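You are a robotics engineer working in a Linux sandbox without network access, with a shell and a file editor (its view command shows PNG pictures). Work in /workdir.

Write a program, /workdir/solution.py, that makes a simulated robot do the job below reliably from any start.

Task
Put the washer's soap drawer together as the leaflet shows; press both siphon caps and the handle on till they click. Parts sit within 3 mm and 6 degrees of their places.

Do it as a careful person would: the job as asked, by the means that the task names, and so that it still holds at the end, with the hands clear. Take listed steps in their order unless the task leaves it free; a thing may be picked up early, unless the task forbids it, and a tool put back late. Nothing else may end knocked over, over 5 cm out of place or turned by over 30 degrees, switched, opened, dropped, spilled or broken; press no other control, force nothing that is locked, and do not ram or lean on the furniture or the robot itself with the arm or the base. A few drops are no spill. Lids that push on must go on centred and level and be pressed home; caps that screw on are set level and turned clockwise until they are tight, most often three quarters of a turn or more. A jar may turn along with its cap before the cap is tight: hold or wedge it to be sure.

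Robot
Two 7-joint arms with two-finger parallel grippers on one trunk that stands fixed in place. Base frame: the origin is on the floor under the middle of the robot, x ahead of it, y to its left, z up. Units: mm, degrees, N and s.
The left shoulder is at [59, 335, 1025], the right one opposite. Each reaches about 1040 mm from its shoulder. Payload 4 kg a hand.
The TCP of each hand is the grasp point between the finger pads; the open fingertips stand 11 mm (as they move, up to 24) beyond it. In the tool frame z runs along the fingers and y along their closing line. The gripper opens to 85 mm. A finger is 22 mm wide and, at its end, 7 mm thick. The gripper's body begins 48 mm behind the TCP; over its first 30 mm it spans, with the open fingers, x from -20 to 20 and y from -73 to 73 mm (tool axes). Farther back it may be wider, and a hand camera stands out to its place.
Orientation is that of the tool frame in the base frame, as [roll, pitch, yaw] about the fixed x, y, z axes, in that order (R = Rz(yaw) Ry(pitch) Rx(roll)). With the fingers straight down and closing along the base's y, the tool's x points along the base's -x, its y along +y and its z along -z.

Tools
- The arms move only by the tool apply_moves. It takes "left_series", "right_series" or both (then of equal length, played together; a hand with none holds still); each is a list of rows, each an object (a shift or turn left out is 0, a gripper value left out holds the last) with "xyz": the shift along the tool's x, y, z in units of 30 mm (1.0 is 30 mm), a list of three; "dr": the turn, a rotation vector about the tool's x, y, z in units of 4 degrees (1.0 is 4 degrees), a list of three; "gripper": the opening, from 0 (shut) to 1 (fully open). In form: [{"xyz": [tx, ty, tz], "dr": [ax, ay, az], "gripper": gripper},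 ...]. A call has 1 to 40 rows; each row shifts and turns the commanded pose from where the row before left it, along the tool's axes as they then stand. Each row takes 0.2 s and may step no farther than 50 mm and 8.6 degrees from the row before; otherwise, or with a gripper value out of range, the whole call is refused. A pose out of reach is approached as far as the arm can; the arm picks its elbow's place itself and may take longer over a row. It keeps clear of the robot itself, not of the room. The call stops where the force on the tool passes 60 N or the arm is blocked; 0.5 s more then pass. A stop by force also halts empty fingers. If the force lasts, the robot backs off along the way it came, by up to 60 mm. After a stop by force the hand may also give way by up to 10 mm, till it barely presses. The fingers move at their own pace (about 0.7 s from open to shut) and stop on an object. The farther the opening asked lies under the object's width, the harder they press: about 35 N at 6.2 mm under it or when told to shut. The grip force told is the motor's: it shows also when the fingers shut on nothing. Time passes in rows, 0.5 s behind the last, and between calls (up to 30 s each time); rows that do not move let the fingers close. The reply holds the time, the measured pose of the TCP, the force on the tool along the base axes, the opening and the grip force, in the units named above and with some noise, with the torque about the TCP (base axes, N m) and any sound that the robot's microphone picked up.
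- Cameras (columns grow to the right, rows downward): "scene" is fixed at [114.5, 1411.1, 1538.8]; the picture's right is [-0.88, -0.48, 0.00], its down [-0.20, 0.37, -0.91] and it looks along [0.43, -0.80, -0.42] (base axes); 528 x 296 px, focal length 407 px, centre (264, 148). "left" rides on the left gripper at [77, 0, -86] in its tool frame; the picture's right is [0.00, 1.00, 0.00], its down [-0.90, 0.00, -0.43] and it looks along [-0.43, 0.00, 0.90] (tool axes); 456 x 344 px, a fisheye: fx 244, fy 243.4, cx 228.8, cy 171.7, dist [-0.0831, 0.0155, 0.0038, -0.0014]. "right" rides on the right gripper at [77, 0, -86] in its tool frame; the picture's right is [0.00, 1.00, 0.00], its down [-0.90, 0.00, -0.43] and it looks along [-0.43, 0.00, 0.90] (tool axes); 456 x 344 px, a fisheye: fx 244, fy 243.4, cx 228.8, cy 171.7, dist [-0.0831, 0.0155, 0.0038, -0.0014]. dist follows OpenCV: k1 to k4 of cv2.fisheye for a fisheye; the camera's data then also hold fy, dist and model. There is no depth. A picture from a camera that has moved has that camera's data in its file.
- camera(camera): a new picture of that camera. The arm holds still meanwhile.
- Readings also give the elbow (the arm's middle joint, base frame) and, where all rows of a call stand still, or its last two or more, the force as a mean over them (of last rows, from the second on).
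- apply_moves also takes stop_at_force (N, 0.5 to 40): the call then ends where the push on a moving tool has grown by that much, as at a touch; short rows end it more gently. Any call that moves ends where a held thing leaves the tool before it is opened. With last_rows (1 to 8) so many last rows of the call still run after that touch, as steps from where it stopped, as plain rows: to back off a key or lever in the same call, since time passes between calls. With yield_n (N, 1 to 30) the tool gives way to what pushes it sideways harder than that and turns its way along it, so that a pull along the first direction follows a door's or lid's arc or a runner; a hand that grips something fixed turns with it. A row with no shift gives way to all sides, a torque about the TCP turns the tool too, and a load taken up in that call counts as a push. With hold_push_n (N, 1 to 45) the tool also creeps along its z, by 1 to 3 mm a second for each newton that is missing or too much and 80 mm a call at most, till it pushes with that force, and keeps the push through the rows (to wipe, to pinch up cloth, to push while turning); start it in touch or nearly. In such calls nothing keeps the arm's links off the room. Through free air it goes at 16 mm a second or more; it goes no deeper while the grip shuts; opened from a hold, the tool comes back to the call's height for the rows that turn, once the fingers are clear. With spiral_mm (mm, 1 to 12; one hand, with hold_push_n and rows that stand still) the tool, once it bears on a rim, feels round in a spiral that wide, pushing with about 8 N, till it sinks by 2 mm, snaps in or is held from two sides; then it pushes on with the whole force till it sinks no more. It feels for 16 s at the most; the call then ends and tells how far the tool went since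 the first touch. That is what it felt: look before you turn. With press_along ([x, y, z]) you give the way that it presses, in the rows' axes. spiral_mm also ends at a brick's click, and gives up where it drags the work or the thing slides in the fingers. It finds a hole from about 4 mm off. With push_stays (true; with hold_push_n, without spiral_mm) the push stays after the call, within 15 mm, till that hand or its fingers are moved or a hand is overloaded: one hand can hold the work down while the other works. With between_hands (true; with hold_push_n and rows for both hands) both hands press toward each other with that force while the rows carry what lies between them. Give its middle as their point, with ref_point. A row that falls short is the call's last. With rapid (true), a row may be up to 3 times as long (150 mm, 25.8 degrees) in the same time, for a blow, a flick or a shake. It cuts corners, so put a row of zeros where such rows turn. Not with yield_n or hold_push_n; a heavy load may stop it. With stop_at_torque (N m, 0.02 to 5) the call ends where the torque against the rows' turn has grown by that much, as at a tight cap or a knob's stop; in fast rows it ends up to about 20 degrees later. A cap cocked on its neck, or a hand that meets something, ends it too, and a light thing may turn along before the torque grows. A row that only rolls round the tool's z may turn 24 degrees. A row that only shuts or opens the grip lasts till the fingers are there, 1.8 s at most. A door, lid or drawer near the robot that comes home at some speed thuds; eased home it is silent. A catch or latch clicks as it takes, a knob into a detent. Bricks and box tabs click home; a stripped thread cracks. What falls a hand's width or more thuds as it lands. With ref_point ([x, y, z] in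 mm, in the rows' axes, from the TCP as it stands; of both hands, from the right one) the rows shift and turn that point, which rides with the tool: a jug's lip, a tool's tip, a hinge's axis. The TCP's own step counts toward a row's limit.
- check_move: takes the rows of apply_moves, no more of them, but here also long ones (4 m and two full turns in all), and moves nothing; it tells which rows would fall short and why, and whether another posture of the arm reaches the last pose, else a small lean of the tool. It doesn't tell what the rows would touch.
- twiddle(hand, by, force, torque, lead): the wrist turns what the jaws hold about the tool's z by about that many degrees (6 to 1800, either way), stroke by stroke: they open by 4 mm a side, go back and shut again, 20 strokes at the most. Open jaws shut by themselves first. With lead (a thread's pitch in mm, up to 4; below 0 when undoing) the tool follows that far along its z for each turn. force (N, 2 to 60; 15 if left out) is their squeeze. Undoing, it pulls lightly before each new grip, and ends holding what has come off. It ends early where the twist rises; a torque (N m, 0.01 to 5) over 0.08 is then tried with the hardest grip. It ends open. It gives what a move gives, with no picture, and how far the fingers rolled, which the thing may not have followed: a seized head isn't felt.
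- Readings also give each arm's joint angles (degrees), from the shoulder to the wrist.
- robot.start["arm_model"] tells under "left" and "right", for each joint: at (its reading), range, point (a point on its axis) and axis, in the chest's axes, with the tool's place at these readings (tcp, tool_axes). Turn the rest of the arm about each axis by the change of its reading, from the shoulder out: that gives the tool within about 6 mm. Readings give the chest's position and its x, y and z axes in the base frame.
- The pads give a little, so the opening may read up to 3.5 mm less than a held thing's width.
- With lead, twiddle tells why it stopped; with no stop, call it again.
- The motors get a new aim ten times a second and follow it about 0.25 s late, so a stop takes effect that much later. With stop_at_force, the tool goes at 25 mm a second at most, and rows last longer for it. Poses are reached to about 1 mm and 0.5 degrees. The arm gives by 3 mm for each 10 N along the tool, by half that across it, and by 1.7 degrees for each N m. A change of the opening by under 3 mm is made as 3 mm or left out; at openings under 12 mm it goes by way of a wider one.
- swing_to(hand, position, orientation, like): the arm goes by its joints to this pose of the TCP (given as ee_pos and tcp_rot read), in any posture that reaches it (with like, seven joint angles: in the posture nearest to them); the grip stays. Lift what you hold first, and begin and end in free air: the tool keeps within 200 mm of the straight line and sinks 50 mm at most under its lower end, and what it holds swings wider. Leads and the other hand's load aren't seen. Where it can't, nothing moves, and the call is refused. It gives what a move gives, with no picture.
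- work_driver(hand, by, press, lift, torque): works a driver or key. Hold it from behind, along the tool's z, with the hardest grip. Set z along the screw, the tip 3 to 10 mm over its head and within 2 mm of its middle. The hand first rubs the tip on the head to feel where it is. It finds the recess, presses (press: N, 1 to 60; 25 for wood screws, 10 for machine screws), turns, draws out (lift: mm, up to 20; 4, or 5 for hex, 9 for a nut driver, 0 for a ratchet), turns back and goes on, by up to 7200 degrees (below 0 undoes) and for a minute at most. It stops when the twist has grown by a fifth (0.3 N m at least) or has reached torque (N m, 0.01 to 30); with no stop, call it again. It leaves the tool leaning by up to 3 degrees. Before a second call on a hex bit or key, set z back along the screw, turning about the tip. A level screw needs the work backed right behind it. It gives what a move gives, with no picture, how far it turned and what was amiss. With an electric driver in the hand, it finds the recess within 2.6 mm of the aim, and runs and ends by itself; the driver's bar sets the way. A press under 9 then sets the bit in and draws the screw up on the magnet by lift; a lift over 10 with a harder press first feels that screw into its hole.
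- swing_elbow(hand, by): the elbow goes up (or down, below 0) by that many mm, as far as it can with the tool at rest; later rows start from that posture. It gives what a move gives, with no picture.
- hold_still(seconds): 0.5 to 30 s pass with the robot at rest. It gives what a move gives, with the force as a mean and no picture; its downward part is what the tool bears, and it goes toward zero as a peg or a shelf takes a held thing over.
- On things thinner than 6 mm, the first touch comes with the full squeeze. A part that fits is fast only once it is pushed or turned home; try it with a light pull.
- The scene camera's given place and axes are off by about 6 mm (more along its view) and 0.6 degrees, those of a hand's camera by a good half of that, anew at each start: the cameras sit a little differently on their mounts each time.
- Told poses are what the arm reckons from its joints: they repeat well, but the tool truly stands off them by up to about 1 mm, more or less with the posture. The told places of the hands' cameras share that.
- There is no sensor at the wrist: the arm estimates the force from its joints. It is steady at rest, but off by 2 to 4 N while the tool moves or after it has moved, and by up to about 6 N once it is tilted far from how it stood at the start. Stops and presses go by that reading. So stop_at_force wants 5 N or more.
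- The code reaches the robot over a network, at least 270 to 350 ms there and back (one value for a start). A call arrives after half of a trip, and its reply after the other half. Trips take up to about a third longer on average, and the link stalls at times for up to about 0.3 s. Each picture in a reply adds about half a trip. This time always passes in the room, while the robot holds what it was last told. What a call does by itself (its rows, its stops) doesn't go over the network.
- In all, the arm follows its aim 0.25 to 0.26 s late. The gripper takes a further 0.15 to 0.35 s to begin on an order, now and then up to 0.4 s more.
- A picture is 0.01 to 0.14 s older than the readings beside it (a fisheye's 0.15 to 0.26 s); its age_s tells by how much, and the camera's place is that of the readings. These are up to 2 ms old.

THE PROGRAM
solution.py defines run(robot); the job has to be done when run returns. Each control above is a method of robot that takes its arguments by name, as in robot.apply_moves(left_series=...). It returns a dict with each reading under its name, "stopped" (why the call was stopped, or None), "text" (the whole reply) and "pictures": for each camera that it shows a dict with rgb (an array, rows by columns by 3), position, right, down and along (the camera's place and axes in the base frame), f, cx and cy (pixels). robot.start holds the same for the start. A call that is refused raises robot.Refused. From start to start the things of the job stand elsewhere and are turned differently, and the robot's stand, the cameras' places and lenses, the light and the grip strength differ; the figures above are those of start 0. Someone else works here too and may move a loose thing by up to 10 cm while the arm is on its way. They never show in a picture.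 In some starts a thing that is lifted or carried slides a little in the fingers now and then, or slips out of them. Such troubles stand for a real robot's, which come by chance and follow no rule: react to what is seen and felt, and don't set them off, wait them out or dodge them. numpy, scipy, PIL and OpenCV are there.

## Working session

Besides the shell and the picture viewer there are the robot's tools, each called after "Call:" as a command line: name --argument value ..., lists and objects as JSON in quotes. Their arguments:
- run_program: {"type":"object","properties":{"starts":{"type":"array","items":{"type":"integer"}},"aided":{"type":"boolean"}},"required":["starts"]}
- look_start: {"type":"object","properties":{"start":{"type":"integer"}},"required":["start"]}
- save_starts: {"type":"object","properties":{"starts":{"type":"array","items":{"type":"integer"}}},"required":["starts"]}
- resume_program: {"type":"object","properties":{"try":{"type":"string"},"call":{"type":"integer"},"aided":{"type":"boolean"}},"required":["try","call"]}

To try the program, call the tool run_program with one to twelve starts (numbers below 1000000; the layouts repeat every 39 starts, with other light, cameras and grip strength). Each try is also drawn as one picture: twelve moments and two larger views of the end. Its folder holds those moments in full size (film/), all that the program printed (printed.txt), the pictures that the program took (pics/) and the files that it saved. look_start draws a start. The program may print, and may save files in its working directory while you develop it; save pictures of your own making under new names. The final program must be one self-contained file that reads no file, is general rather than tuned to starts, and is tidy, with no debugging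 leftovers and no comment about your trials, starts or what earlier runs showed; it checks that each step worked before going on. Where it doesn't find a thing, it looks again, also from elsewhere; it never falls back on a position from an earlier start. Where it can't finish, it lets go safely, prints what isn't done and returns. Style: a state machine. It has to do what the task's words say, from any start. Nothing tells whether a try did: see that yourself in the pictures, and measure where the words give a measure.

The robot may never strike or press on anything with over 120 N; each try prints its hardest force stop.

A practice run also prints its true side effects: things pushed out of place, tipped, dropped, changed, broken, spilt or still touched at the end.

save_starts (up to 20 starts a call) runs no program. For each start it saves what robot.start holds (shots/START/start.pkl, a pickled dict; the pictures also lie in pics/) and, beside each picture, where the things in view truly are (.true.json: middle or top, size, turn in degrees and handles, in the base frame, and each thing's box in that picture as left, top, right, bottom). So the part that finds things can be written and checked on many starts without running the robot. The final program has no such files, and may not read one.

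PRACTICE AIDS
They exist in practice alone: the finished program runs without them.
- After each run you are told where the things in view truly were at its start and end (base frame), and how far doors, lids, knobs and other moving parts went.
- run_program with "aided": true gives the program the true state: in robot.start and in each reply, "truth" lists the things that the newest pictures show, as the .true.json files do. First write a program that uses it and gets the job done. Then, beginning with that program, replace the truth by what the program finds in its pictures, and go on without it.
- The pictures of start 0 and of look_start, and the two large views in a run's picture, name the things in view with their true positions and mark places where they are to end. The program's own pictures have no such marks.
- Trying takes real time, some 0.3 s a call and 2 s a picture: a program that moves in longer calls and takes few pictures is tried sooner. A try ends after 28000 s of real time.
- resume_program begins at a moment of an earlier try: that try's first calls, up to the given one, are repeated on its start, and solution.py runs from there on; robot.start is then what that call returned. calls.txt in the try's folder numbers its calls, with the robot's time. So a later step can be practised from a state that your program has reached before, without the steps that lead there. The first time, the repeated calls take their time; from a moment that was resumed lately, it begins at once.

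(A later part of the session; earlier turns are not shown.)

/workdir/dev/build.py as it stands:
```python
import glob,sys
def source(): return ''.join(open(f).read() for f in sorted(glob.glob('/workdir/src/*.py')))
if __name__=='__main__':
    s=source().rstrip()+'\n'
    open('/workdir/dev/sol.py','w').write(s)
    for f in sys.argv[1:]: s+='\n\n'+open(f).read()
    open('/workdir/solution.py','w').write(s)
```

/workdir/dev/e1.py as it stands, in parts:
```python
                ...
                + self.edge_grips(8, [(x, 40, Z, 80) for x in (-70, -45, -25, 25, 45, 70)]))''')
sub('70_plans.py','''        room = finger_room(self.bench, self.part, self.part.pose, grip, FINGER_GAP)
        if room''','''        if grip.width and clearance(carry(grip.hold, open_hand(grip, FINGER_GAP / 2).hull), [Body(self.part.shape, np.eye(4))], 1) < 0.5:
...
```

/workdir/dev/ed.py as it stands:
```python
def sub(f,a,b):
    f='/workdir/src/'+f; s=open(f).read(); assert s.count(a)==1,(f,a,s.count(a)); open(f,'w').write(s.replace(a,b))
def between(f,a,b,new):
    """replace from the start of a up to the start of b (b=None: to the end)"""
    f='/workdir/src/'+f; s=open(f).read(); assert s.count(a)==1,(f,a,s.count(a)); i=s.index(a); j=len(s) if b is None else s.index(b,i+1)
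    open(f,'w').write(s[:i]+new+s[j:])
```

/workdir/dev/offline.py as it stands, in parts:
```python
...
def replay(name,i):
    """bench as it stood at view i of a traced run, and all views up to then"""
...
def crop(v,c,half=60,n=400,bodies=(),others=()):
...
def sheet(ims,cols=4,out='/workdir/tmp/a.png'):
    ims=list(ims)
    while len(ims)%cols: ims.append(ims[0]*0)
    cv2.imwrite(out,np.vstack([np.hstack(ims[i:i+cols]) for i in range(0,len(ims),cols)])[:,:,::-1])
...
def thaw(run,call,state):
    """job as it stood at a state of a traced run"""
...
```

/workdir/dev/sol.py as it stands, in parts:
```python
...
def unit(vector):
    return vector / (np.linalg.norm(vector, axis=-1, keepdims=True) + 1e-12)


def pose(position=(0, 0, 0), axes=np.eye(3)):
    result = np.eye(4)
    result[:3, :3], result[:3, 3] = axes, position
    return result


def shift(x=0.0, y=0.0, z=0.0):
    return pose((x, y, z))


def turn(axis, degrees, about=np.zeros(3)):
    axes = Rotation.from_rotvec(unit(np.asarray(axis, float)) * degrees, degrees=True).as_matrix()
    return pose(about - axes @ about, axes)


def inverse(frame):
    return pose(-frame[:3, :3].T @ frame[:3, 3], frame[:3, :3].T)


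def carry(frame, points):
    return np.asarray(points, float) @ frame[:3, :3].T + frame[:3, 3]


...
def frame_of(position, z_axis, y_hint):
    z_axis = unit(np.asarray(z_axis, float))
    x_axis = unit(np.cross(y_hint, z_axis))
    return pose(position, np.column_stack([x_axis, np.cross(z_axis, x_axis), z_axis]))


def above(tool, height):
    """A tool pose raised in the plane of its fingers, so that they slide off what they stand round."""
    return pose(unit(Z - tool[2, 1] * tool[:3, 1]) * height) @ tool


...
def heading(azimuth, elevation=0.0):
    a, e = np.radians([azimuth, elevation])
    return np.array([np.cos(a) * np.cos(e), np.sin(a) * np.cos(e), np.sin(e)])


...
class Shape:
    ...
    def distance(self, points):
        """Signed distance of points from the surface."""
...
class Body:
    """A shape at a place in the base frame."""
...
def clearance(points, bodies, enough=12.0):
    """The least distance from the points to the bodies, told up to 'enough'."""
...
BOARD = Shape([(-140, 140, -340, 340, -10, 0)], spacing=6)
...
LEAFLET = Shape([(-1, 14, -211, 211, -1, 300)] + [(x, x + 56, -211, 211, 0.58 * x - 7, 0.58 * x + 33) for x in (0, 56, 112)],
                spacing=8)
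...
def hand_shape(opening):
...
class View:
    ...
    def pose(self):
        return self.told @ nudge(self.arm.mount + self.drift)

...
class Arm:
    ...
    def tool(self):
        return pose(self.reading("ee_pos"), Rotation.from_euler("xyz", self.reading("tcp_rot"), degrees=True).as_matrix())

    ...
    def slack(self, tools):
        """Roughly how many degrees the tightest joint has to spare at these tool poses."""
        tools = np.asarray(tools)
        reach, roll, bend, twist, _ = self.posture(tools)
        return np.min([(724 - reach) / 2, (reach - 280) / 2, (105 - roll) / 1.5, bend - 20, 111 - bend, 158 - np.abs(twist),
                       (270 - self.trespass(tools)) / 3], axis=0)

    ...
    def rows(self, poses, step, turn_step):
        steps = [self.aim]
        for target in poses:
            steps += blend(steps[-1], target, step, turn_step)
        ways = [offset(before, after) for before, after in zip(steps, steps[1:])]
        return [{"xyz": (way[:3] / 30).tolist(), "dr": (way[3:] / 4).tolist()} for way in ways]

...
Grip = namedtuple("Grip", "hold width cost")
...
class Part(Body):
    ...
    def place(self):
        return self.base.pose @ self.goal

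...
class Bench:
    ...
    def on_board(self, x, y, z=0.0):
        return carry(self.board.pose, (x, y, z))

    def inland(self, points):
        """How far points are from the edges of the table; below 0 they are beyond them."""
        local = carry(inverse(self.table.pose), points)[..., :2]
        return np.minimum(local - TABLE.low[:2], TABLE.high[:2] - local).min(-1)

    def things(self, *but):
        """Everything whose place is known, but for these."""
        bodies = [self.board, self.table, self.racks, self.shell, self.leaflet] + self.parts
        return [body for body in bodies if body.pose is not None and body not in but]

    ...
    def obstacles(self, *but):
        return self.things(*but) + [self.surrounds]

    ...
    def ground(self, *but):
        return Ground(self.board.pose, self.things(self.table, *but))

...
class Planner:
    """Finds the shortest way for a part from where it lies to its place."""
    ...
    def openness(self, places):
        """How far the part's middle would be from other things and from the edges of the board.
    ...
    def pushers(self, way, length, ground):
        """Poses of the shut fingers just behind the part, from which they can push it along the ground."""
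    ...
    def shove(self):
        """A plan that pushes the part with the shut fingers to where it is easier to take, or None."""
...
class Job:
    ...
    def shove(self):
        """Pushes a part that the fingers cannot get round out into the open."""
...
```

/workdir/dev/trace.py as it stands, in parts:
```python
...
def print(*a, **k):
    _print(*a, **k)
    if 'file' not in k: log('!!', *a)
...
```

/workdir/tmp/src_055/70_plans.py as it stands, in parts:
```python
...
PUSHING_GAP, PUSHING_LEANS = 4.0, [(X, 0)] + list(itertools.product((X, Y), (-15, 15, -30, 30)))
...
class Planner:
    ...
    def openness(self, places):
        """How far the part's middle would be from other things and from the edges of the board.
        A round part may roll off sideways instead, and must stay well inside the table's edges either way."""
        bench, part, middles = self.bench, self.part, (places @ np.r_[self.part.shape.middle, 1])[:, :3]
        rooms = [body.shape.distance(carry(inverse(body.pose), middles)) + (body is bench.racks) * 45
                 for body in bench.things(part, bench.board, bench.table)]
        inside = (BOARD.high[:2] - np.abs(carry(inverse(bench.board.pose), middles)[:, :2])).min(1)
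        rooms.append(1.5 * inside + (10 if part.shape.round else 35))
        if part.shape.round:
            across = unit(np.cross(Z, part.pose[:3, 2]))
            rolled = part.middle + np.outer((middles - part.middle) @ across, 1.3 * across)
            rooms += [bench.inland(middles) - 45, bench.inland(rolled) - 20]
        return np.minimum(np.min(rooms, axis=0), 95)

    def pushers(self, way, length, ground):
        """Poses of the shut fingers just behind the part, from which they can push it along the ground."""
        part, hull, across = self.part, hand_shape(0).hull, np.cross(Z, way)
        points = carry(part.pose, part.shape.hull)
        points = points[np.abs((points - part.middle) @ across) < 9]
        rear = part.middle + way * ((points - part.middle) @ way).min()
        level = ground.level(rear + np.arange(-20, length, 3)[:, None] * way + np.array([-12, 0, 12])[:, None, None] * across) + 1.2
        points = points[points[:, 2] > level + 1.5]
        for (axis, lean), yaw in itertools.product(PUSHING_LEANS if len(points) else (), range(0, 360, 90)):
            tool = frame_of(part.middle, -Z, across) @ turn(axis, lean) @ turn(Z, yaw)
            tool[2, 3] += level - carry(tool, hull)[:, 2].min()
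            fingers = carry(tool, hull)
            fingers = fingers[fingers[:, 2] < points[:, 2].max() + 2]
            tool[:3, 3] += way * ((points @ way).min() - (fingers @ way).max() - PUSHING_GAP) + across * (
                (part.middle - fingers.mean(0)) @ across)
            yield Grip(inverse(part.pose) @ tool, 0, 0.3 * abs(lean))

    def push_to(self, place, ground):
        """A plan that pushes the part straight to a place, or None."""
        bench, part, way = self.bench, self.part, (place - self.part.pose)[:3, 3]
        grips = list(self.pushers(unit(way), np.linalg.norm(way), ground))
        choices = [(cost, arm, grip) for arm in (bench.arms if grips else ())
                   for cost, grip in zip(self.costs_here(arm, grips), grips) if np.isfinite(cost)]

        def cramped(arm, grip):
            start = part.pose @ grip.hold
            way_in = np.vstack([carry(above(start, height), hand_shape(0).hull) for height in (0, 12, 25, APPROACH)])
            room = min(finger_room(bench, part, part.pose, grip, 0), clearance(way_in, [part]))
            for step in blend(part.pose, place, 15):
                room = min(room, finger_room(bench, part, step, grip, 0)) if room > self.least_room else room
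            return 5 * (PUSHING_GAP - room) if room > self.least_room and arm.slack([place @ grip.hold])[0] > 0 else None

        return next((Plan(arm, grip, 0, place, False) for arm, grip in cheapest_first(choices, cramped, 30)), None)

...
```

View /workdir/runs/063_start342/film.png

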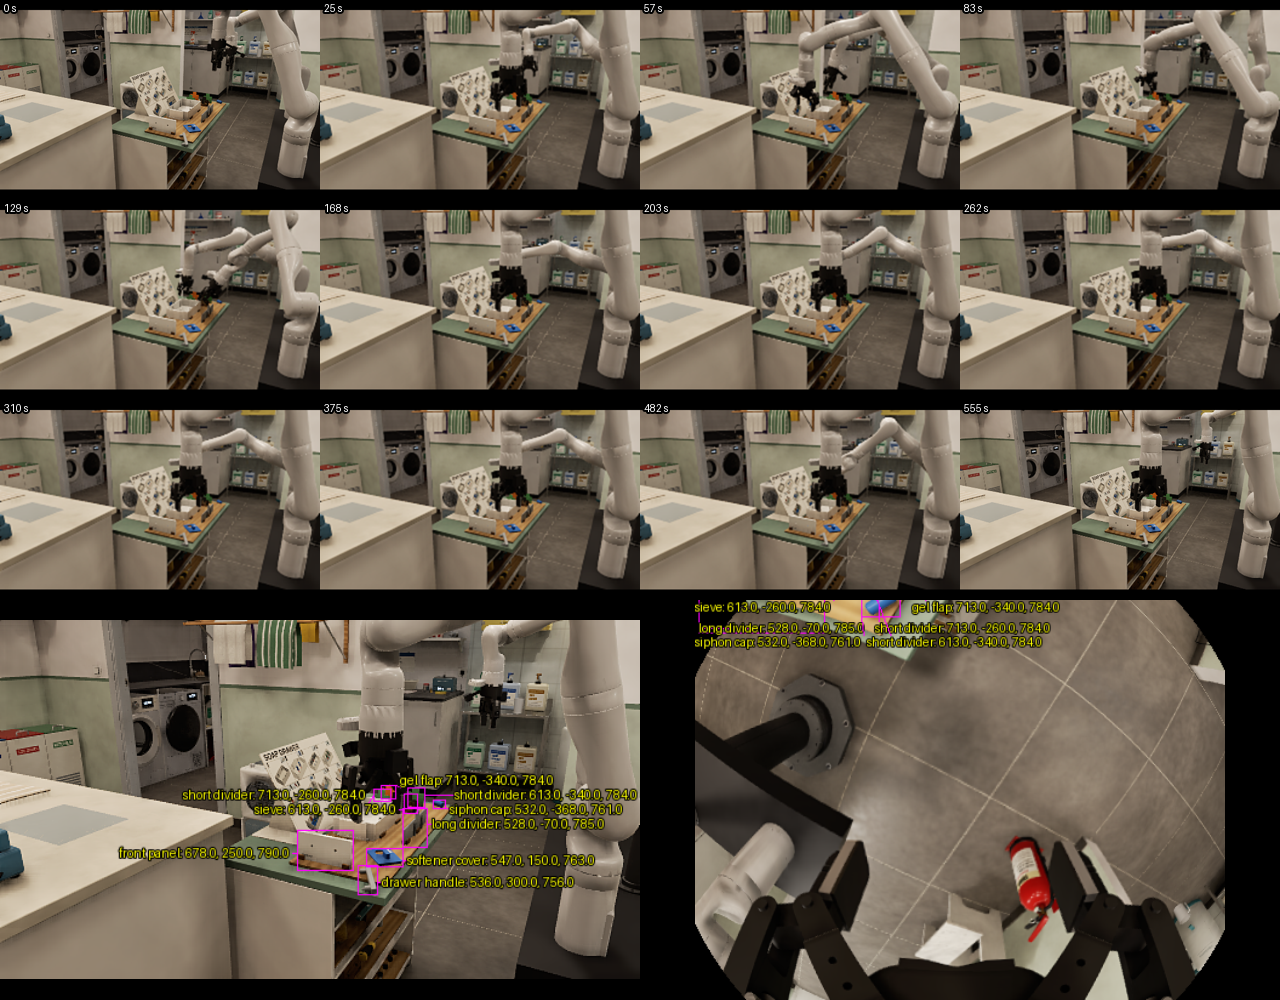

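```bash
cd /workdir/dev; export OMP_NUM_THREADS=1 OPENBLAS_NUM_THREADS=1; tail -5 ../runs/063_start342/log.txt | cut -c1-200; python3 t_why3.py 063_start342 48 063_start342 110; cat t_30.py; for r in 052_start30 053_start30 054_start30 054_start69 054_start108 055_start147 055_start186; do echo $r; grep -E "  plan|spot siphon" ../runs/$r/log.txt | head -12 | cut -c1-110; done
```

```text
!! choose_grip: there is no way to take the siphon cap
== recover [siphon cap] t=534 cpu=194 views=45 call=179
== choose_part [siphon cap] t=534 cpu=194 views=45 call=179
== finish [siphon cap] t=534 cpu=194 views=45 call=179
!! Not done: siphon cap, siphon cap, long divider, short divider, short divider, sieve, gel flap, softener cover, front panel, handle
siphon cap mid [ 171. -226.    1.] axis [ 0.77 -0.64  0.  ] leaflet y 5
   6.3 2.5 r -7 22.0 2.0 [10.0, -21.0, 33.0] [0.05, 0.47, -0.88] ['leaflet'] [11.0, 21.0, 21.0] 0
   6.3 2.5 r -7 22.0 2.0 [10.0, -21.0, 33.0] [0.05, 0.47, -0.88] ['leaflet'] [-11.0, -21.0, 21.0] 0
   5.6 0.0 r -2 43.90896534380864 6.2 [5.0, -16.0, 22.0] [0.06, 0.33, -0.94] short divider [14.0, -54.0, -22.0] 0
   5.6 0.0 r -2 43.90896534380864 6.2 [5.0, -16.0, 22.0] [0.06, 0.33, -0.94] short divider [-14.0, 54.0, -22.0] 0
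   4.4 0.0 r 5 22.0 2.5 [9.0, -19.0, 37.0] [0.26, 0.31, -0.91] gel flap [14.0, -58.0, -54.0] 0
   4.4 0.0 r 25 22.0 2.5 [9.0, -19.0, 37.0] [0.26, 0.31, -0.91] gel flap [-14.0, 58.0, -54.0] 0
   2.5 2.5 r -5 22.0 2.0 [10.0, -21.0, 27.0] [0.05, 0.47, -0.88] ['leaflet'] [11.0, 21.0, 21.0] 0
   2.5 2.5 r -5 22.0 2.0 [10.0, -21.0, 27.0] [0.05, 0.47, -0.88] ['leaflet'] [-11.0, -21.0, 21.0] 0
   0.5 0.0 r 12 42.39920039123706 6.0 [6.0, -17.0, 21.0] [0.15, 0.31, -0.94] short divider [4.0, -56.0, -22.0] 0
   0.5 0.0 r 12 42.39920039123706 6.0 [6.0, -17.0, 21.0] [0.15, 0.31, -0.94] short divider [-4.0, 56.0, -22.0] 0
   0.2 0.0 r -6 43.90896534380864 6.9 [2.0, -15.0, 20.0] [0.03, 0.17, -0.99] short divider [12.0, -56.0, -22.0] 0
   0.2 0.0 r -6 43.90896534380864 6.9 [2.0, -15.0, 20.0] [0.03, 0.17, -0.99] short divider [-12.0, 56.0, -22.0] 0
   0.0 0.0 r 5 22.0 2.5 [9.0, -19.0, 32.0] [0.26, 0.31, -0.91] gel flap [14.0, -58.0, -54.0] 0
   0.0 0.0 r 27 22.0 2.5 [9.0, -19.0, 32.0] [0.26, 0.31, -0.91] gel flap [-14.0, 58.0, -54.0] 0
siphon cap mid [ 182. -222.    1.] axis [ 0.9  -0.44  0.  ] leaflet y 5
   1.2 3.4 r -6 42.39920039123706 6.0 [6.0, -17.0, 21.0] [0.07, 0.33, -0.94] ['leaflet'] [11.0, -25.0, 21.0] 0
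   1.2 3.4 r -6 42.39920039123706 6.0 [6.0, -17.0, 21.0] [0.07, 0.33, -0.94] ['leaflet'] [-11.0, 25.0, 21.0] 0
   0.4 0.4 r -11 42.39920039123706 6.9 [3.0, -16.0, 20.0] [0.04, 0.17, -0.98] ['leaflet'] [11.0, -25.0, 21.0] 0
   0.4 0.4 r -11 42.39920039123706 6.9 [3.0, -16.0, 20.0] [0.04, 0.17, -0.98] ['leaflet'] [-11.0, 25.0, 21.0] 0
   -2.3 -2.3 r -6 22.0 2.0 [10.0, -21.0, 21.0] [0.41, 0.24, -0.88] ['leaflet'] [8.0, 24.0, 19.0] 0
   -2.3 -2.3 r 11 22.0 2.0 [10.0, -21.0, 21.0] [0.41, 0.24, -0.88] ['leaflet'] [-8.0, -24.0, 19.0] 0
   -2.5 -2.5 r -6 22.0 2.0 [10.0, -21.0, 31.0] [0.41, 0.24, -0.88] ['leaflet'] [0.0, 46.0, -19.0] 0
   -2.5 -2.5 r 13 22.0 2.0 [10.0, -21.0, 31.0] [0.41, 0.24, -0.88] ['leaflet'] [0.0, -46.0, -19.0] 0
   -2.6 -2.6 r -6 22.0 2.0 [10.0, -21.0, 26.0] [0.41, 0.24, -0.88] ['leaflet'] [-4.0, 46.0, -19.0] 0
   -2.6 -2.6 r 12 22.0 2.0 [10.0, -21.0, 26.0] [0.41, 0.24, -0.88] ['leaflet'] [4.0, -46.0, -19.0] 0
   -2.7 -2.7 r 19 38.0 2.9 [10.0, -17.0, 19.0] [0.22, 0.45, -0.87] ['leaflet'] [11.0, -23.0, 22.0] 0
   -2.7 -2.7 r 19 38.0 2.9 [10.0, -17.0, 19.0] [0.22, 0.45, -0.87] ['leaflet'] [-11.0, 23.0, 22.0] 0
   -3.1 0.0 r -7 22.0 2.5 [9.0, -19.0, 27.0] [0.18, 0.36, -0.91] ['leaflet'] [4.0, 46.0, -19.0] 0
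   -3.1 0.0 r 9 22.0 2.5 [9.0, -19.0, 27.0] [0.18, 0.36, -0.91] ['leaflet'] [-4.0, -46.0, -19.0] 0
from t_syn import *
from t_why3 import why
b,V=replay('053_start30',13); p=b.parts[1]; b.parts[0].pose=b.parts[0].place
b2,_=replay('050_start30',25); p.pose=b2.parts[1].pose; p.pose=shift(z=b.board.pose[2,3]+1-p.middle[2])@p.pose
if __name__=='__main__':
    P=Planner(b,p); pl=P.shove(); print('shove',pl and (pl.arm.name,(pl.place-p.pose)[:3,3].round(),(p.pose@pl.grip.hold)[:3,2].round(2),finger_room(b,p,p.pose,pl.grip,0)))
    rows=[]
    for skew,roll,lean,h in itertools.product(range(-75,91,15),(0,-8,8,-16,16),range(-50,51,10),(19,26,33,12,5)):
        if abs(skew)<60 and h!=19: continue
        c=carry(turn(Y,skew),Z); R=turn(np.cross(c,Y),roll); w=np.abs(c)@(22,0,38)
        for g in pinches((0,0,h),carry(R,c),carry(R,Y),w,8.5-abs(roll)*(w/2+10)/57,(lean,)):
            t=p.pose@g.hold
            for a in b.arms:
                if np.isfinite(ease(a,t[None])[0]):
                    r=P.room_here(g)[0]
                    if r>0.5: rows.append((round(r,1),a.name[0],round(float(a.slack([t])[0])),skew,roll,lean,h,round(p.bite(g),1),t[:3,2].round(2).tolist()))
    print(len(rows))
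    for r in sorted(rows,reverse=True)[:40]: print(*r)
052_start30
  spot siphon cap True [-96.4, -318.0, 11.0] [0.21, 0.98, -0.0] [0.84, 0.89, 0.86, 0.89, 0.84, 0.84] [0.1, -0.
  spot siphon cap True [172.1, -227.1, 1.3] [0.0, 1.0, -0.0] [0.83, 0.9, 0.83, 0.84, 0.89, 0.89] [1.5, -0.0, 0
  spot siphon cap True [-96.7, -317.7, 10.9] [0.21, 0.98, 0.0] [0.94] [-0.2, -0.0, -0.1] [12, 13]
  spot siphon cap True [-55.3, -250.7, 11.0] [-0.0, 1.0, -0.01] [0.95] [1.1, 0.1, 0.0] [15, 16]
053_start30
  spot siphon cap True [-96.2, -317.0, 10.7] [-0.17, 0.99, -0.0] [0.78, 0.83, 0.79, 0.84, 0.82, 0.83] [0.2, 0.
  spot siphon cap True [171.8, -227.1, 1.5] [-0.0, 1.0, -0.0] [0.81, 0.92, 0.81, 0.82, 0.92, 0.92] [1.1, 0.0, 
  spot siphon cap True [-96.7, -317.9, 11.0] [-0.17, 0.99, 0.0] [0.94] [-0.3, -0.1, -0.0] [12, 13]
  spot siphon cap True [-60.1, -248.8, 11.0] [0.0, 1.0, 0.01] [0.95] [1.2, 0.1, 0.0] [15, 16]
  spot siphon cap False [-58.1, -149.9, 11.3]  [0.58] [-1.9, -2.0, 0.3] [18, 19]
  spot siphon cap True [-54.8, -148.2, 11.1] [-0.14, 0.99, -0.01] [0.58, 0.92, 0.91, 0.82, 0.82, 0.82, 0.82] [
  spot siphon cap True [-58.9, -149.8, 11.0] [-0.0, 1.0, -0.01] [0.96] [0.3, 0.1, -0.0] [26, 27]
  spot siphon cap True [-58.2, -150.8, 10.9] [0.0, 1.0, 0.01] [0.94] [1.0, -0.9, -0.2] [29, 30]
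  spot siphon cap True [-57.5, -149.2, 11.0] [0.0, 1.0, -0.0] [0.93] [0.7, 0.7, -0.1] [32, 33]
  spot siphon cap True [-56.8, -149.5, 11.1] [0.0, 1.0, 0.0] [0.93] [0.4, 0.4, 0.0] [35, 36]
  spot siphon cap True [-56.7, -149.9, 11.0] [0.0, 1.0, -0.01] [0.93] [0.5, -0.0, -0.0] [38, 39]
  spot siphon cap False [-56.7, -149.9, 11.0]  [0.0] [-21.5, -73.0, -0.0] [41, 42]
054_start30
  spot siphon cap True [-96.3, -318.1, 11.0] [0.1, 1.0, 0.0] [0.85, 0.88, 0.84, 0.87, 0.82, 0.82] [-0.0, -0.2,
  spot siphon cap True [172.1, -226.6, 1.4] [0.0, 1.0, -0.01] [0.81, 0.82, 0.88, 0.89, 0.88, 0.81] [1.3, 0.6, 
  spot siphon cap True [-96.6, -318.0, 11.0] [0.1, 1.0, 0.0] [0.96] [-0.3, -0.1, 0.1] [12, 13]
  plan left shift w 22.0 tilts [45.0, 45.0] slack [9.0, 24.0] room [8.0, 8.0] to [-58.0, 100.0, 0.0]
  spot siphon cap True [-57.9, 98.7, 18.9] [-0.0, -0.01, -1.0] [0.81] [0.1, -0.3, -0.0] [15, 16]
  plan right final w 22.0 tilts [1.0, 0.0] slack [38.0, 25.0] room [8.0, 6.8] to [21.0, 30.0, 6.0]
  spot siphon cap True [171.1, -226.8, 2.1] [0.0, 1.0, -0.0] [0.94] [0.3, 0.3, 1.2] [22, 23]
  plan right shift w 0 tilts [15.0, 15.0] slack [20.0, 10.0] room [3.2, 5.5] to [176.0, -220.0, 2.0]
  spot siphon cap True [190.0, -231.0, 1.2] [-0.0, 1.0, -0.01] [0.92] [1.2, 0.1, 0.3] [24, 25]
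  plan right shift w 38.0 tilts [30.0, 30.0] slack [25.0, 8.0] room [1.8, 8.0] to [-26.0, 266.0, 11.0]
  spot siphon cap True [-17.0, 250.4, 11.1] [-0.0, 1.0, 0.01] [0.94] [-0.2, 0.4, 0.1] [27, 28]
  plan left shift w 22.0 tilts [30.0, 60.0] slack [14.0, 10.0] room [8.0, 8.0] to [-17.0, 250.0, 0.0]
054_start69
  spot siphon cap True [171.4, -227.1, 1.3] [0.0, 1.0, -0.0] [0.9, 0.91, 0.91, 0.91, 0.86, 0.92] [0.0, -0.7, 0
  spot siphon cap True [-96.7, -318.0, 11.1] [-0.21, 0.98, 0.0] [0.9, 0.91, 0.91, 0.91, 0.91, 0.91] [-1.1, -0.
  spot siphon cap True [170.9, -226.9, 1.7] [-0.0, 1.0, -0.0] [0.88] [-0.5, -0.4, 0.6] [12, 13]
  plan right shift w 0 tilts [15.0, 15.0] slack [26.0, 18.0] room [6.8, 3.7] to [174.0, -225.0, 2.0]
  spot siphon cap False [188.3, -236.7, 2.3]  [0.0] [20.0, -6.3, 1.2] [14, 15]
  spot siphon cap True [167.8, -230.7, 1.2] [-0.0, 1.0, -0.0] [0.0, 0.8, 0.79, 0.94, 0.8, 0.8, 0.94] [-0.5, -0
  plan right shift w 0 tilts [15.0, 15.0] slack [33.0, 16.0] room [2.0, 8.0] to [189.0, -254.0, 1.0]
  spot siphon cap True [202.5, -267.6, 1.0] [0.0, 1.0, -0.0] [0.95] [0.2, -0.2, -0.2] [19, 20]
  plan right shift w 22.0 tilts [19.0, 19.0] slack [25.0, 29.0] room [7.7, 8.0] to [-49.0, -234.0, 11.0]
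  spot siphon cap False [166.1, -271.0, 1.0]  [0.0] [-11.3, -14.6, -0.1] [22, 23]
  spot siphon cap True [177.2, -257.3, 1.0] [0.0, 1.0, -0.0] [0.0, 0.94, 0.94, 0.94, 0.83, 0.83, 0.83] [-0.2, 
  plan right shift w 22.0 tilts [19.0, 19.0] slack [21.0, 40.0] room [8.0, 8.0] to [-58.0, -131.0, 11.0]
054_start108
  spot siphon cap True [171.5, -226.7, 0.9] [0.0, 1.0, -0.0] [0.9, 0.94, 0.85, 0.85, 0.94, 0.93] [0.1, 0.1, -0
  spot siphon cap True [-96.9, -317.6, 11.2] [-0.0, 1.0, 0.01] [0.91, 0.94, 0.9, 0.94, 0.94, 0.9] [-1.4, 0.4, 
  spot siphon cap True [171.2, -226.8, 1.9] [-0.0, 1.0, -0.01] [0.94] [-0.2, 0.0, 0.6] [12, 13]
  plan right shift w 0 tilts [15.0, 15.0] slack [20.0, 10.0] room [3.4, 5.0] to [176.0, -220.0, 2.0]
  spot siphon cap True [190.8, -231.3, 1.1] [-0.0, 1.0, -0.01] [0.93] [-0.6, -0.5, -0.2] [14, 15]
  plan right shift w 38.0 tilts [30.0, 30.0] slack [24.0, 8.0] room [1.9, 8.0] to [-26.0, 266.0, 11.0]
  spot siphon cap True [-16.9, 250.6, 11.0] [0.0, 1.0, -0.0] [0.93] [0.0, -0.5, -0.2] [17, 18]
  plan left shift w 22.0 tilts [30.0, 60.0] slack [16.0, 10.0] room [8.0, 8.0] to [-17.0, 250.0, -0.0]
  spot siphon cap True [-16.6, 249.5, 19.1] [-0.0, 0.0, -1.0] [0.78] [0.3, 0.5, -0.2] [20, 21]
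  plan left final w 22.0 tilts [10.0, 10.0] slack [45.0, 29.0] room [8.0, 6.8] to [21.0, 30.0, 6.0]
  spot siphon cap True [-96.2, -318.1, 11.1] [0.0, 1.0, 0.0] [0.92] [-0.8, -0.1, -0.3] [27, 28]
  plan left shift w 22.0 tilts [45.0, 45.0] slack [10.0, 24.0] room [8.0, 8.0] to [-58.0, 100.0, -0.0]
055_start147
  spot siphon cap True [-96.6, -317.1, 11.1] [0.0, 1.0, 0.0] [0.89, 0.83, 0.88, 0.9, 0.83, 0.9] [-1.1, 0.9, -0
  spot siphon cap True [170.8, -226.6, 0.9] [0.0, 1.0, -0.01] [0.83, 0.9, 0.82, 0.89, 0.82, 0.9] [-0.6, 0.3, -
  spot siphon cap True [-96.5, -317.4, 11.0] [-0.0, 1.0, -0.0] [0.92] [-1.0, 0.6, -0.6] [12, 13]
  plan left shift w 22.0 tilts [45.0, 45.0] slack [10.0, 24.0] room [8.0, 8.0] to [-58.0, 100.0, 0.0]
  spot siphon cap True [-58.2, 100.6, 18.9] [0.01, 0.0, -1.0] [0.83] [0.5, 0.7, -0.7] [15, 16]
  plan right final w 22.0 tilts [1.0, 0.0] slack [41.0, 25.0] room [8.0, 6.8] to [21.0, 30.0, 6.0]
  spot siphon cap True [171.3, -226.4, 1.0] [-0.0, 1.0, -0.0] [0.94] [-0.1, 0.5, -0.7] [22, 23]
  plan right shift w 0 tilts [15.0, 15.0] slack [20.0, 10.0] room [3.9, 4.8] to [176.0, -219.0, 1.0]
  spot siphon cap True [189.8, -229.3, 1.0] [-0.0, 1.0, -0.0] [0.94] [-0.6, 0.7, -0.6] [24, 25]
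  plan right shift w 0 tilts [30.0, 30.0] slack [8.0, 4.0] room [3.1, 3.2] to [149.0, -219.0, 1.0]
  spot siphon cap True [165.6, -228.8, 1.0] [0.0, 1.0, -0.01] [0.92] [-0.9, 0.1, -0.6] [26, 27]
  plan right shift w 0 tilts [15.0, 15.0] slack [28.0, 23.0] room [5.4, 3.9] to [164.0, -232.0, 1.0]
055_start186
  spot siphon cap True [-96.6, -317.8, 11.2] [-0.16, 0.99, 0.01] [0.96, 0.96, 0.95, 0.95, 0.96, 0.96] [-0.7, -
  spot siphon cap True [171.2, -226.5, 1.2] [-0.0, 1.0, -0.0] [0.84, 0.84, 0.84, 0.91, 0.91, 0.91] [0.1, 0.3, 
  spot siphon cap True [-96.9, -317.4, 11.0] [-0.16, 0.99, -0.0] [0.92] [-1.0, 0.3, -0.6] [12, 13]
  plan left shift w 22.0 tilts [45.0, 45.0] slack [9.0, 24.0] room [8.0, 8.0] to [-58.0, 100.0, -0.0]
  spot siphon cap True [-57.6, 95.3, 18.9] [0.0, -0.0, -1.0] [0.94] [0.3, 0.0, -0.6] [15, 16]
  plan right final w 22.0 tilts [0.0, 0.0] slack [41.0, 25.0] room [8.0, 6.8] to [21.0, 30.0, 6.0]
  spot siphon cap True [170.6, -226.8, 1.0] [-0.0, 1.0, -0.0] [0.94] [-0.5, -0.1, -0.6] [22, 23]
  plan right shift w 0 tilts [15.0, 15.0] slack [27.0, 18.0] room [7.0, 3.6] to [173.0, -225.0, 1.0]
  spot siphon cap True [188.0, -236.1, 0.9] [-0.0, 1.0, -0.0] [0.9] [-1.1, -0.3, -0.7] [24, 25]
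  plan right shift w 38.0 tilts [20.0, 20.0] slack [14.0, 44.0] room [3.9, 6.1] to [-42.0, -260.0, 11.0]
  spot siphon cap False [-57.2, -250.6, 11.1]  [0.0] [-4.4, -14.8, -0.5] [27, 28]
  spot siphon cap True [-53.3, -235.5, 11.0] [-0.0, 1.0, -0.01] [0.0, 0.9, 0.9, 0.9, 0.8, 0.8, 0.8] [-0.4, 0.2
```

```bash
cd /workdir/dev; export OMP_NUM_THREADS=1 OPENBLAS_NUM_THREADS=1; cat x_drag.py; python3 - <<'E'
from offline import *
b,V=replay('063_start342',22); c=b.on_board(171,-226,1)
L=Body(LEAFLET,b.leaflet.pose)
sheet([crop(V[i],c,90,420,[L] if k else []) for k in (0,1) for i in (12,13,21)],3)
E
```

```text
def TWEAK(job):
    def exp(job):
        b=job.bench; part=job.part; arm=b.arms[int(part.middle[1]<b.board.pose[1,3])]
        def tr(tag):
            for a in b.arms: b.look(a)
            log('TRUTH',tag,[(t['name'],t['centre'],t['yaw'],t['tilt']) for t in b.readings['truth'] if part.name in t['name']],_r(arm.tool[:3,3]))
        if part.name=='handle':
            pt=carry(part.pose,(0,0,28)); pt[2]=766; way=Y*35; tool=frame_of(pt+24*Z+3*Y,-Z+0.0*Y,X)
            tool=turn(X,-12,pt)@tool
        else:
            pt=part.middle+2*Z; way=np.array([-25,-25,0.]); tool=frame_of(pt+24*Z,-Z-0.15*X*0,Y)
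        tool=max([tool,tool@HALF_TURN],key=lambda t:min(arm.slack([t])[0],10)+finger_room(b,part,np.eye(4),Grip(t,0,0),0))
        log('room',finger_room(b,part,np.eye(4),Grip(tool,0,0),0),arm.slack([tool]))
        arm.set_fingers(0); b.travel(arm,shift(z=40)@tool); tr('before')
        for force in (4,8):
            arm.follow([shift(z=-10)@tool],step=4,stop_at_force=6)
            rows=arm.rows([pose(way*0.7)@arm.aim],3,8)
            arm.call([{}]*3+rows+[{}],hold_push_n=force,press_along=(-Z@arm.tool[:3,:3]).tolist()); arm.aim=arm.tool
            tr('dragged'); tool=arm.tool; arm.move([shift(z=15)@tool]); tr('up')
    Job.choose_grip=exp
```

View /workdir/tmp/a.png

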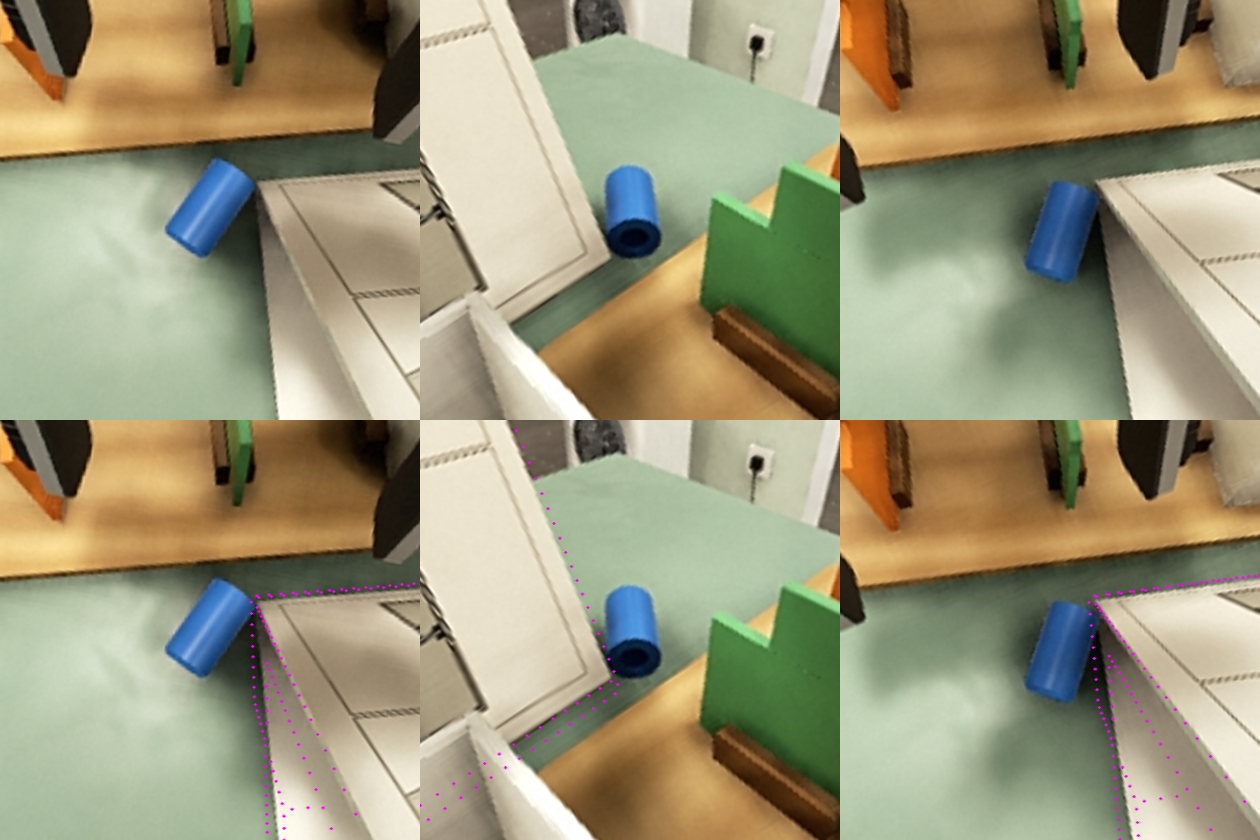

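```bash
cd /workdir/dev; export OMP_NUM_THREADS=1 OPENBLAS_NUM_THREADS=1; cat > t_shove2.py <<'E'
from offline import *
def run_(run,call):
    job=thaw(run,call,'choose_grip'); b,p=job.bench,job.part; b.unrest=0
    P=Planner(b,p); f=P.push_to; n=[0]
    def g(place,ground):
        r=f(place,ground); n[0]+=1
        way=(place-p.pose)[:3,3]
        if n[0]<40 or r: print(n[0],'az',round(np.degrees(np.arctan2(way[1],way[0]))),'len',round(np.linalg.norm(way)),'open',P.openness(place[None]).round(),r and (r.arm.name,(p.pose@r.grip.hold)[:3,2].round(2)))
        return r
    P.push_to=g; t=time.time(); P.shove(); print(time.time()-t)
if __name__=='__main__': run_(sys.argv[1],int(sys.argv[2]))
E
python3 t_shove2.py 063_start342 48
```

```text
1 az -105 len 40 open [-21.] None
2 az -105 len 35 open [-23.] None
3 az -90 len 35 open [-36.] None
4 az -90 len 50 open [-36.] None
5 az -90 len 65 open [-36.] None
6 az -90 len 80 open [-36.] None
7 az -90 len 95 open [-36.] None
8 az -90 len 110 open [-36.] None
9 az -90 len 115 open [-36.] None
10 az -75 len 50 open [-56.] None
11 az -90 len 20 open [-36.] None
12 az -75 len 65 open [-62.] None
13 az -120 len 20 open [-21.] None
14 az -75 len 20 open [-44.] None
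15 az -75 len 80 open [-67.] None
16 az -105 len 20 open [-29.] None
17 az -75 len 35 open [-50.] None
18 az -75 len 95 open [-73.] None
19 az -60 len 50 open [-74.] None
20 az -60 len 65 open [-85.] None
21 az -75 len 110 open [-79.] None
22 az -60 len 35 open [-63.] None
23 az -75 len 115 open [-81.] None
24 az -60 len 20 open [-51.] None
25 az -60 len 80 open [-96.] None
26 az -45 len 20 open [-58.] None
27 az -45 len 65 open [-105.] None
28 az -30 len 20 open [-62.] None
29 az -15 len 20 open [-65.] ('right', array([ 0.07,  0.25, -0.97]))
2.998009204864502
```

```bash
cd /workdir/dev; export OMP_NUM_THREADS=1 OPENBLAS_NUM_THREADS=1; python3 - <<'E'
import sys; sys.path.insert(0,'/workdir/dev')
from ed import *
sub('70_plans.py','''        """How far the part's middle would be from other things and from the edges of the board.
        A round part may roll off sideways instead, and must stay well inside the table's edges either way."""
        bench, part, middles = self.bench, self.part, (places @ np.r_[self.part.shape.middle, 1])[:, :3]
        rooms = [body.shape.distance(carry(inverse(body.pose), middles)) + (body is bench.racks) * 45
                 for body in bench.things(part, bench.board, bench.table)]
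        inside = (BOARD.high[:2] - np.abs(carry(inverse(bench.board.pose), middles)[:, :2])).min(1)
        rooms.append(1.5 * inside + (10 if part.shape.round else 35))
        if part.shape.round:
            across = unit(np.cross(Z, part.pose[:3, 2]))
            rolled = part.middle + np.outer((middles - part.middle) @ across, 1.3 * across)
            rooms += [bench.inland(middles) - 45, bench.inland(rolled) - 20]
''','''        """How far the part's middle would be from other things and from the edges of the board and the table.
        A round part may roll off sideways instead, and must stay well inside the table's edges either way."""
        bench, part, middles = self.bench, self.part, (places @ np.r_[self.part.shape.middle, 1])[:, :3]
        rooms = [body.shape.distance(carry(inverse(body.pose), middles)) + (body is bench.racks) * 45
                 for body in bench.things(part, bench.board, bench.table)]
        inside = (BOARD.high[:2] - np.abs(carry(inverse(bench.board.pose), middles)[:, :2])).min(1)
        rooms += [np.maximum(1.5 * inside, -inside) + (10 if part.shape.round else 35), bench.inland(middles) - 30]
        if part.shape.round:
            across = unit(np.cross(Z, part.pose[:3, 2]))
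            rolled = part.middle + np.outer((middles - part.middle) @ across, 1.3 * across)
            rooms += [bench.inland(middles) - 45, bench.inland(rolled) - 20]
''')
sub('70_plans.py','''            tool[:3, 3] += way * ((points @ way).min() - (fingers @ way).max() - PUSHING_GAP) + across * (
                (part.middle - fingers.mean(0)) @ across)
            yield Grip(inverse(part.pose) @ tool, 0, 0.3 * abs(lean))
''','''            tool[:3, 3] += way * ((points @ way).min() - (fingers @ way).max() - PUSHING_GAP) + across * (
                (part.middle - fingers.mean(0)) @ across)
            for aside in (0, -5, 5):
                yield Grip(inverse(part.pose) @ pose(aside * across) @ tool, 0, 0.3 * abs(lean) + 2 * abs(aside))
''')
E
python3 t_shove2.py 063_start342 48;  python3 t_shove2.py 063_start342 66 | tail -12; python3 t_shove2.py 063_start342 93 | tail; python3 t_shove2.py 063_start342 110 | tail -4
```

```text
1 az -45 len 65 open [66.] None
2 az -60 len 65 open [57.] None
3 az -60 len 50 open [64.] None
4 az -75 len 50 open [54.] None
5 az -75 len 65 open [51.] None
6 az -90 len 35 open [41.] None
7 az -45 len 80 open [57.] None
8 az -90 len 50 open [41.] None
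9 az -60 len 80 open [44.] None
10 az -45 len 95 open [46.] None
11 az -90 len 65 open [41.] None
12 az -105 len 35 open [32.] None
13 az -105 len 40 open [31.] None
14 az -75 len 80 open [36.] None
15 az -30 len 110 open [49.] None
16 az -90 len 80 open [34.] None
17 az -45 len 110 open [36.] None
18 az -30 len 80 open [60.] None
19 az -30 len 115 open [45.] None
20 az -60 len 95 open [31.] None
21 az -60 len 35 open [51.] None
22 az -45 len 115 open [32.] None
23 az -75 len 35 open [50.] None
24 az -90 len 20 open [41.] None
25 az -75 len 95 open [22.] None
26 az -75 len 20 open [40.] None
27 az -90 len 95 open [19.] None
28 az -60 len 110 open [18.] None
29 az -45 len 50 open [56.] None
30 az -30 len 95 open [62.] None
31 az -60 len 115 open [14.] None
32 az -30 len 65 open [53.] None
33 az -75 len 110 open [7.] None
34 az -45 len 35 open [45.] None
35 az -30 len 50 open [46.] None
36 az -90 len 110 open [4.] None
37 az -75 len 115 open [2.] None
38 az -60 len 20 open [38.] None
39 az -30 len 35 open [38.] None
48 az -15 len 50 open [33.] ('right', array([ 0.13,  0.48, -0.87]))
6.669427394866943
30 az -75 len 95 open [19.] None
31 az -135 len 20 open [38.] None
32 az -150 len 35 open [30.] None
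33 az -30 len 110 open [30.] None
34 az -90 len 95 open [16.] None
35 az -45 len 50 open [59.] None
36 az -135 len 35 open [35.] None
37 az -60 len 110 open [15.] None
38 az -60 len 35 open [54.] None
39 az -30 len 95 open [43.] None
62 az -15 len 35 open [32.] ('right', array([ 0.13,  0.48, -0.87]))
8.207185983657837
32 az -30 len 65 open [50.] None
33 az -90 len 110 open [6.] None
34 az -75 len 115 open [5.] None
35 az -45 len 35 open [43.] None
36 az -30 len 50 open [43.] None
37 az -90 len 115 open [1.] None
38 az -30 len 35 open [35.] None
39 az -15 len 110 open [46.] None
49 az 0 len 20 open [18.] ('right', array([ 0.  ,  0.26, -0.97]))
9.391556739807129
38 az -60 len 35 open [47.] None
39 az -90 len 110 open [8.] None
60 az 180 len 20 open [17.] ('right', array([ 0.5 ,  0.  , -0.87]))
6.638768434524536
```

```bash
cd /workdir/dev; export OMP_NUM_THREADS=1 OPENBLAS_NUM_THREADS=1; cat > t_shove3.py <<'E'
from offline import *
job=thaw(sys.argv[1],int(sys.argv[2]),'choose_grip'); b,p=job.bench,job.part; b.unrest=0
P=Planner(b,p); G=b.ground(p); L=float(sys.argv[3])
for az in sys.argv[4:]:
    way=heading(float(az)); rows=[]; print('az',az)
    for g in P.pushers(way,L,G):
        t=p.pose@g.hold; a=b.arms[1]; s=min(a.slack([t,shift(z=60)@t])); s2=a.slack([pose(way*L)@t])[0]
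        hull=hand_shape(0).hull; pts=np.vstack([carry(above(pose(way*l)@t,h),hull) for h in (0,20,40) for l in (0,L/2,L)]); bodies=b.obstacles(p,b.board,b.table); c=[clearance(pts,[q],8) for q in bodies]; q=bodies[int(np.argmin(c))]
        k=q.shape.distance(carry(inverse(q.pose),pts)).argmin()
        own=clearance(np.vstack([carry(above(t,h),hull) for h in (0,12,25,40)]),[p])
        rows.append((round(float(min(min(c),own,s,s2)),1),round(float(min(c)),1),round(float(own),1),round(float(s)),round(float(s2)),t[:3,2].round(2).tolist(),t[:3,0].round(1).tolist(),g.cost,getattr(q,'name',[n for n,v in vars(b).items() if v is q]),hull[k%len(hull)].round().tolist(),k//len(hull)))
    for r in sorted(rows,key=lambda r:-r[0])[:8]: print('  ',*r)
E
python3 t_shove3.py 063_start342 48 40 -30 -45 -60
```

```text
az -30
az -45
az -60
```

```bash
cd /workdir/dev; export OMP_NUM_THREADS=1 OPENBLAS_NUM_THREADS=1; python3 - <<'E'
import sys; sys.path.insert(0,'/workdir/dev')
from ed import *
between('70_plans.py','    def pushers(self','    def push_to(self','''    def pushers(self, way, length, ground, aside):
        """Poses of the shut fingers just behind the part, and a little aside, from which they can push it along the ground."""
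        part, hull, across = self.part, hand_shape(0).hull, np.cross(Z, way)
        points, middle = carry(part.pose, part.shape.hull), part.middle + aside * across
        points = points[np.abs((points - middle) @ across) < 9]
        track = np.arange(-20, length, 3)[:, None] + ((points - middle) @ way).min()
        level = ground.level(middle + track * way + np.array([-11, 0, 11])[:, None, None] * across) + 1.2
        points = points[points[:, 2] > level + 1.5]
        for (axis, lean), yaw in itertools.product(PUSHING_LEANS if len(points) else (), range(0, 360, 90)):
            tool = frame_of(middle, -Z, across) @ turn(axis, lean) @ turn(Z, yaw)
            tool[2, 3] += level - carry(tool, hull)[:, 2].min()
            fingers = carry(tool, hull)
            fingers = fingers[fingers[:, 2] < points[:, 2].max() + 2]
            tool[:3, 3] += way * ((points @ way).min() - (fingers @ way).max() - PUSHING_GAP) + across * (
                (middle - fingers.mean(0)) @ across)
            yield Grip(inverse(part.pose) @ tool, 0, 0.3 * abs(lean) + 2 * abs(aside))

''')
sub('70_plans.py','grips = list(self.pushers(unit(way), np.linalg.norm(way), ground))','grips = [grip for aside in (0, -6, 6) for grip in self.pushers(unit(way), np.linalg.norm(way), ground, aside)]')
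E
sed -i 's/for g in P.pushers(way,L,G):/for g in [g for s in (0,-6,6) for g in P.pushers(way,L,G,s)]:/' t_shove3.py; grep -n "def push_to" -B3 ../src/70_plans.py; python3 t_shove3.py 063_start342 48 40 -30 -45 -60; python3 t_shove2.py 063_start342 48 | tail -3;  python3 t_shove2.py 063_start342 66 | tail -2; python3 t_shove2.py 063_start342 93 | tail -2; python3 t_shove2.py 063_start342 110 | tail -2
```

```text
204-                (middle - fingers.mean(0)) @ across)
205-            yield Grip(inverse(part.pose) @ tool, 0, 0.3 * abs(lean) + 2 * abs(aside))
206-
207:    def push_to(self, place, ground):
az -30
   3.6 3.6 4.3 6 5 [0.13, 0.22, -0.97] [-0.9, 0.5, 0.0] 16.5 gel flap [0.0, -63.0, -60.0] 0
   3.6 3.6 4.3 26 12 [0.13, 0.22, -0.97] [0.9, -0.5, 0.0] 16.5 gel flap [0.0, 63.0, -60.0] 0
   1.6 1.6 4.2 6 5 [0.13, 0.22, -0.97] [-0.9, 0.5, 0.0] 4.5 ['leaflet'] [-2.0, 13.0, 19.0] 1
   1.6 1.6 4.2 23 10 [0.13, 0.22, -0.97] [0.9, -0.5, 0.0] 4.5 ['leaflet'] [2.0, -13.0, 19.0] 1
   -1.1 -1.1 4.5 29 25 [0.22, -0.13, -0.97] [-0.8, 0.5, -0.3] 16.5 short divider [14.0, -8.0, -13.0] 0
   -1.1 -1.1 4.5 31 25 [0.22, -0.13, -0.97] [0.8, -0.5, 0.3] 16.5 short divider [-14.0, 8.0, -13.0] 0
   -1.5 -1.5 4.6 29 23 [0.22, -0.13, -0.97] [-0.8, 0.5, -0.3] 4.5 short divider [14.0, -15.0, -13.0] 0
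   -1.5 -1.5 3.7 33 21 [0.22, -0.13, -0.97] [0.5, 0.9, -0.0] 4.5 short divider [-14.0, -17.0, -16.0] 0
az -45
   0.8 0.8 3.9 24 20 [0.18, 0.18, -0.97] [-0.7, 0.7, 0.0] 16.5 short divider [14.0, -17.0, -16.0] 0
   0.8 0.8 3.9 31 20 [0.18, 0.18, -0.97] [0.7, -0.7, 0.0] 16.5 short divider [-14.0, 17.0, -16.0] 0
   -0.4 -0.4 4.7 32 22 [0.18, 0.18, -0.97] [0.7, 0.7, 0.3] 16.5 short divider [-14.0, -15.0, -13.0] 0
   -0.4 -0.4 4.7 21 22 [0.18, 0.18, -0.97] [-0.7, -0.7, -0.3] 16.5 short divider [14.0, 15.0, -13.0] 0
   -0.4 3.5 3.5 0 5 [0.18, -0.18, -0.97] [-0.7, -0.7, 0.0] 16.5 short divider [19.0, 10.0, -24.0] 0
   -1.5 -1.5 4.0 -1 0 [0.35, 0.35, -0.87] [-0.7, 0.7, 0.0] 21.0 gel flap [-6.0, -57.0, -53.0] 4
   -1.5 -1.5 4.0 13 19 [0.35, 0.35, -0.87] [0.7, -0.7, 0.0] 21.0 gel flap [6.0, 57.0, -53.0] 4
   -1.6 -1.6 4.3 25 17 [0.18, -0.18, -0.97] [-0.7, 0.7, -0.3] 16.5 short divider [14.0, -30.0, -19.0] 0
az -60
31 az -60 len 115 open [14.] None
32 az -30 len 65 open [53.] ('right', array([ 0.13,  0.22, -0.97]))
4.568997144699097
65 az 180 len 20 open [24.] ('right', array([ 0.5 , -0.  , -0.87]))
5.735087871551514
2 az -60 len 65 open [60.] ('right', array([ 0.22,  0.13, -0.97]))
1.6205267906188965
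57 az -15 len 35 open [26.] ('right', array([ 0.13,  0.48, -0.87]))
5.938438177108765
```

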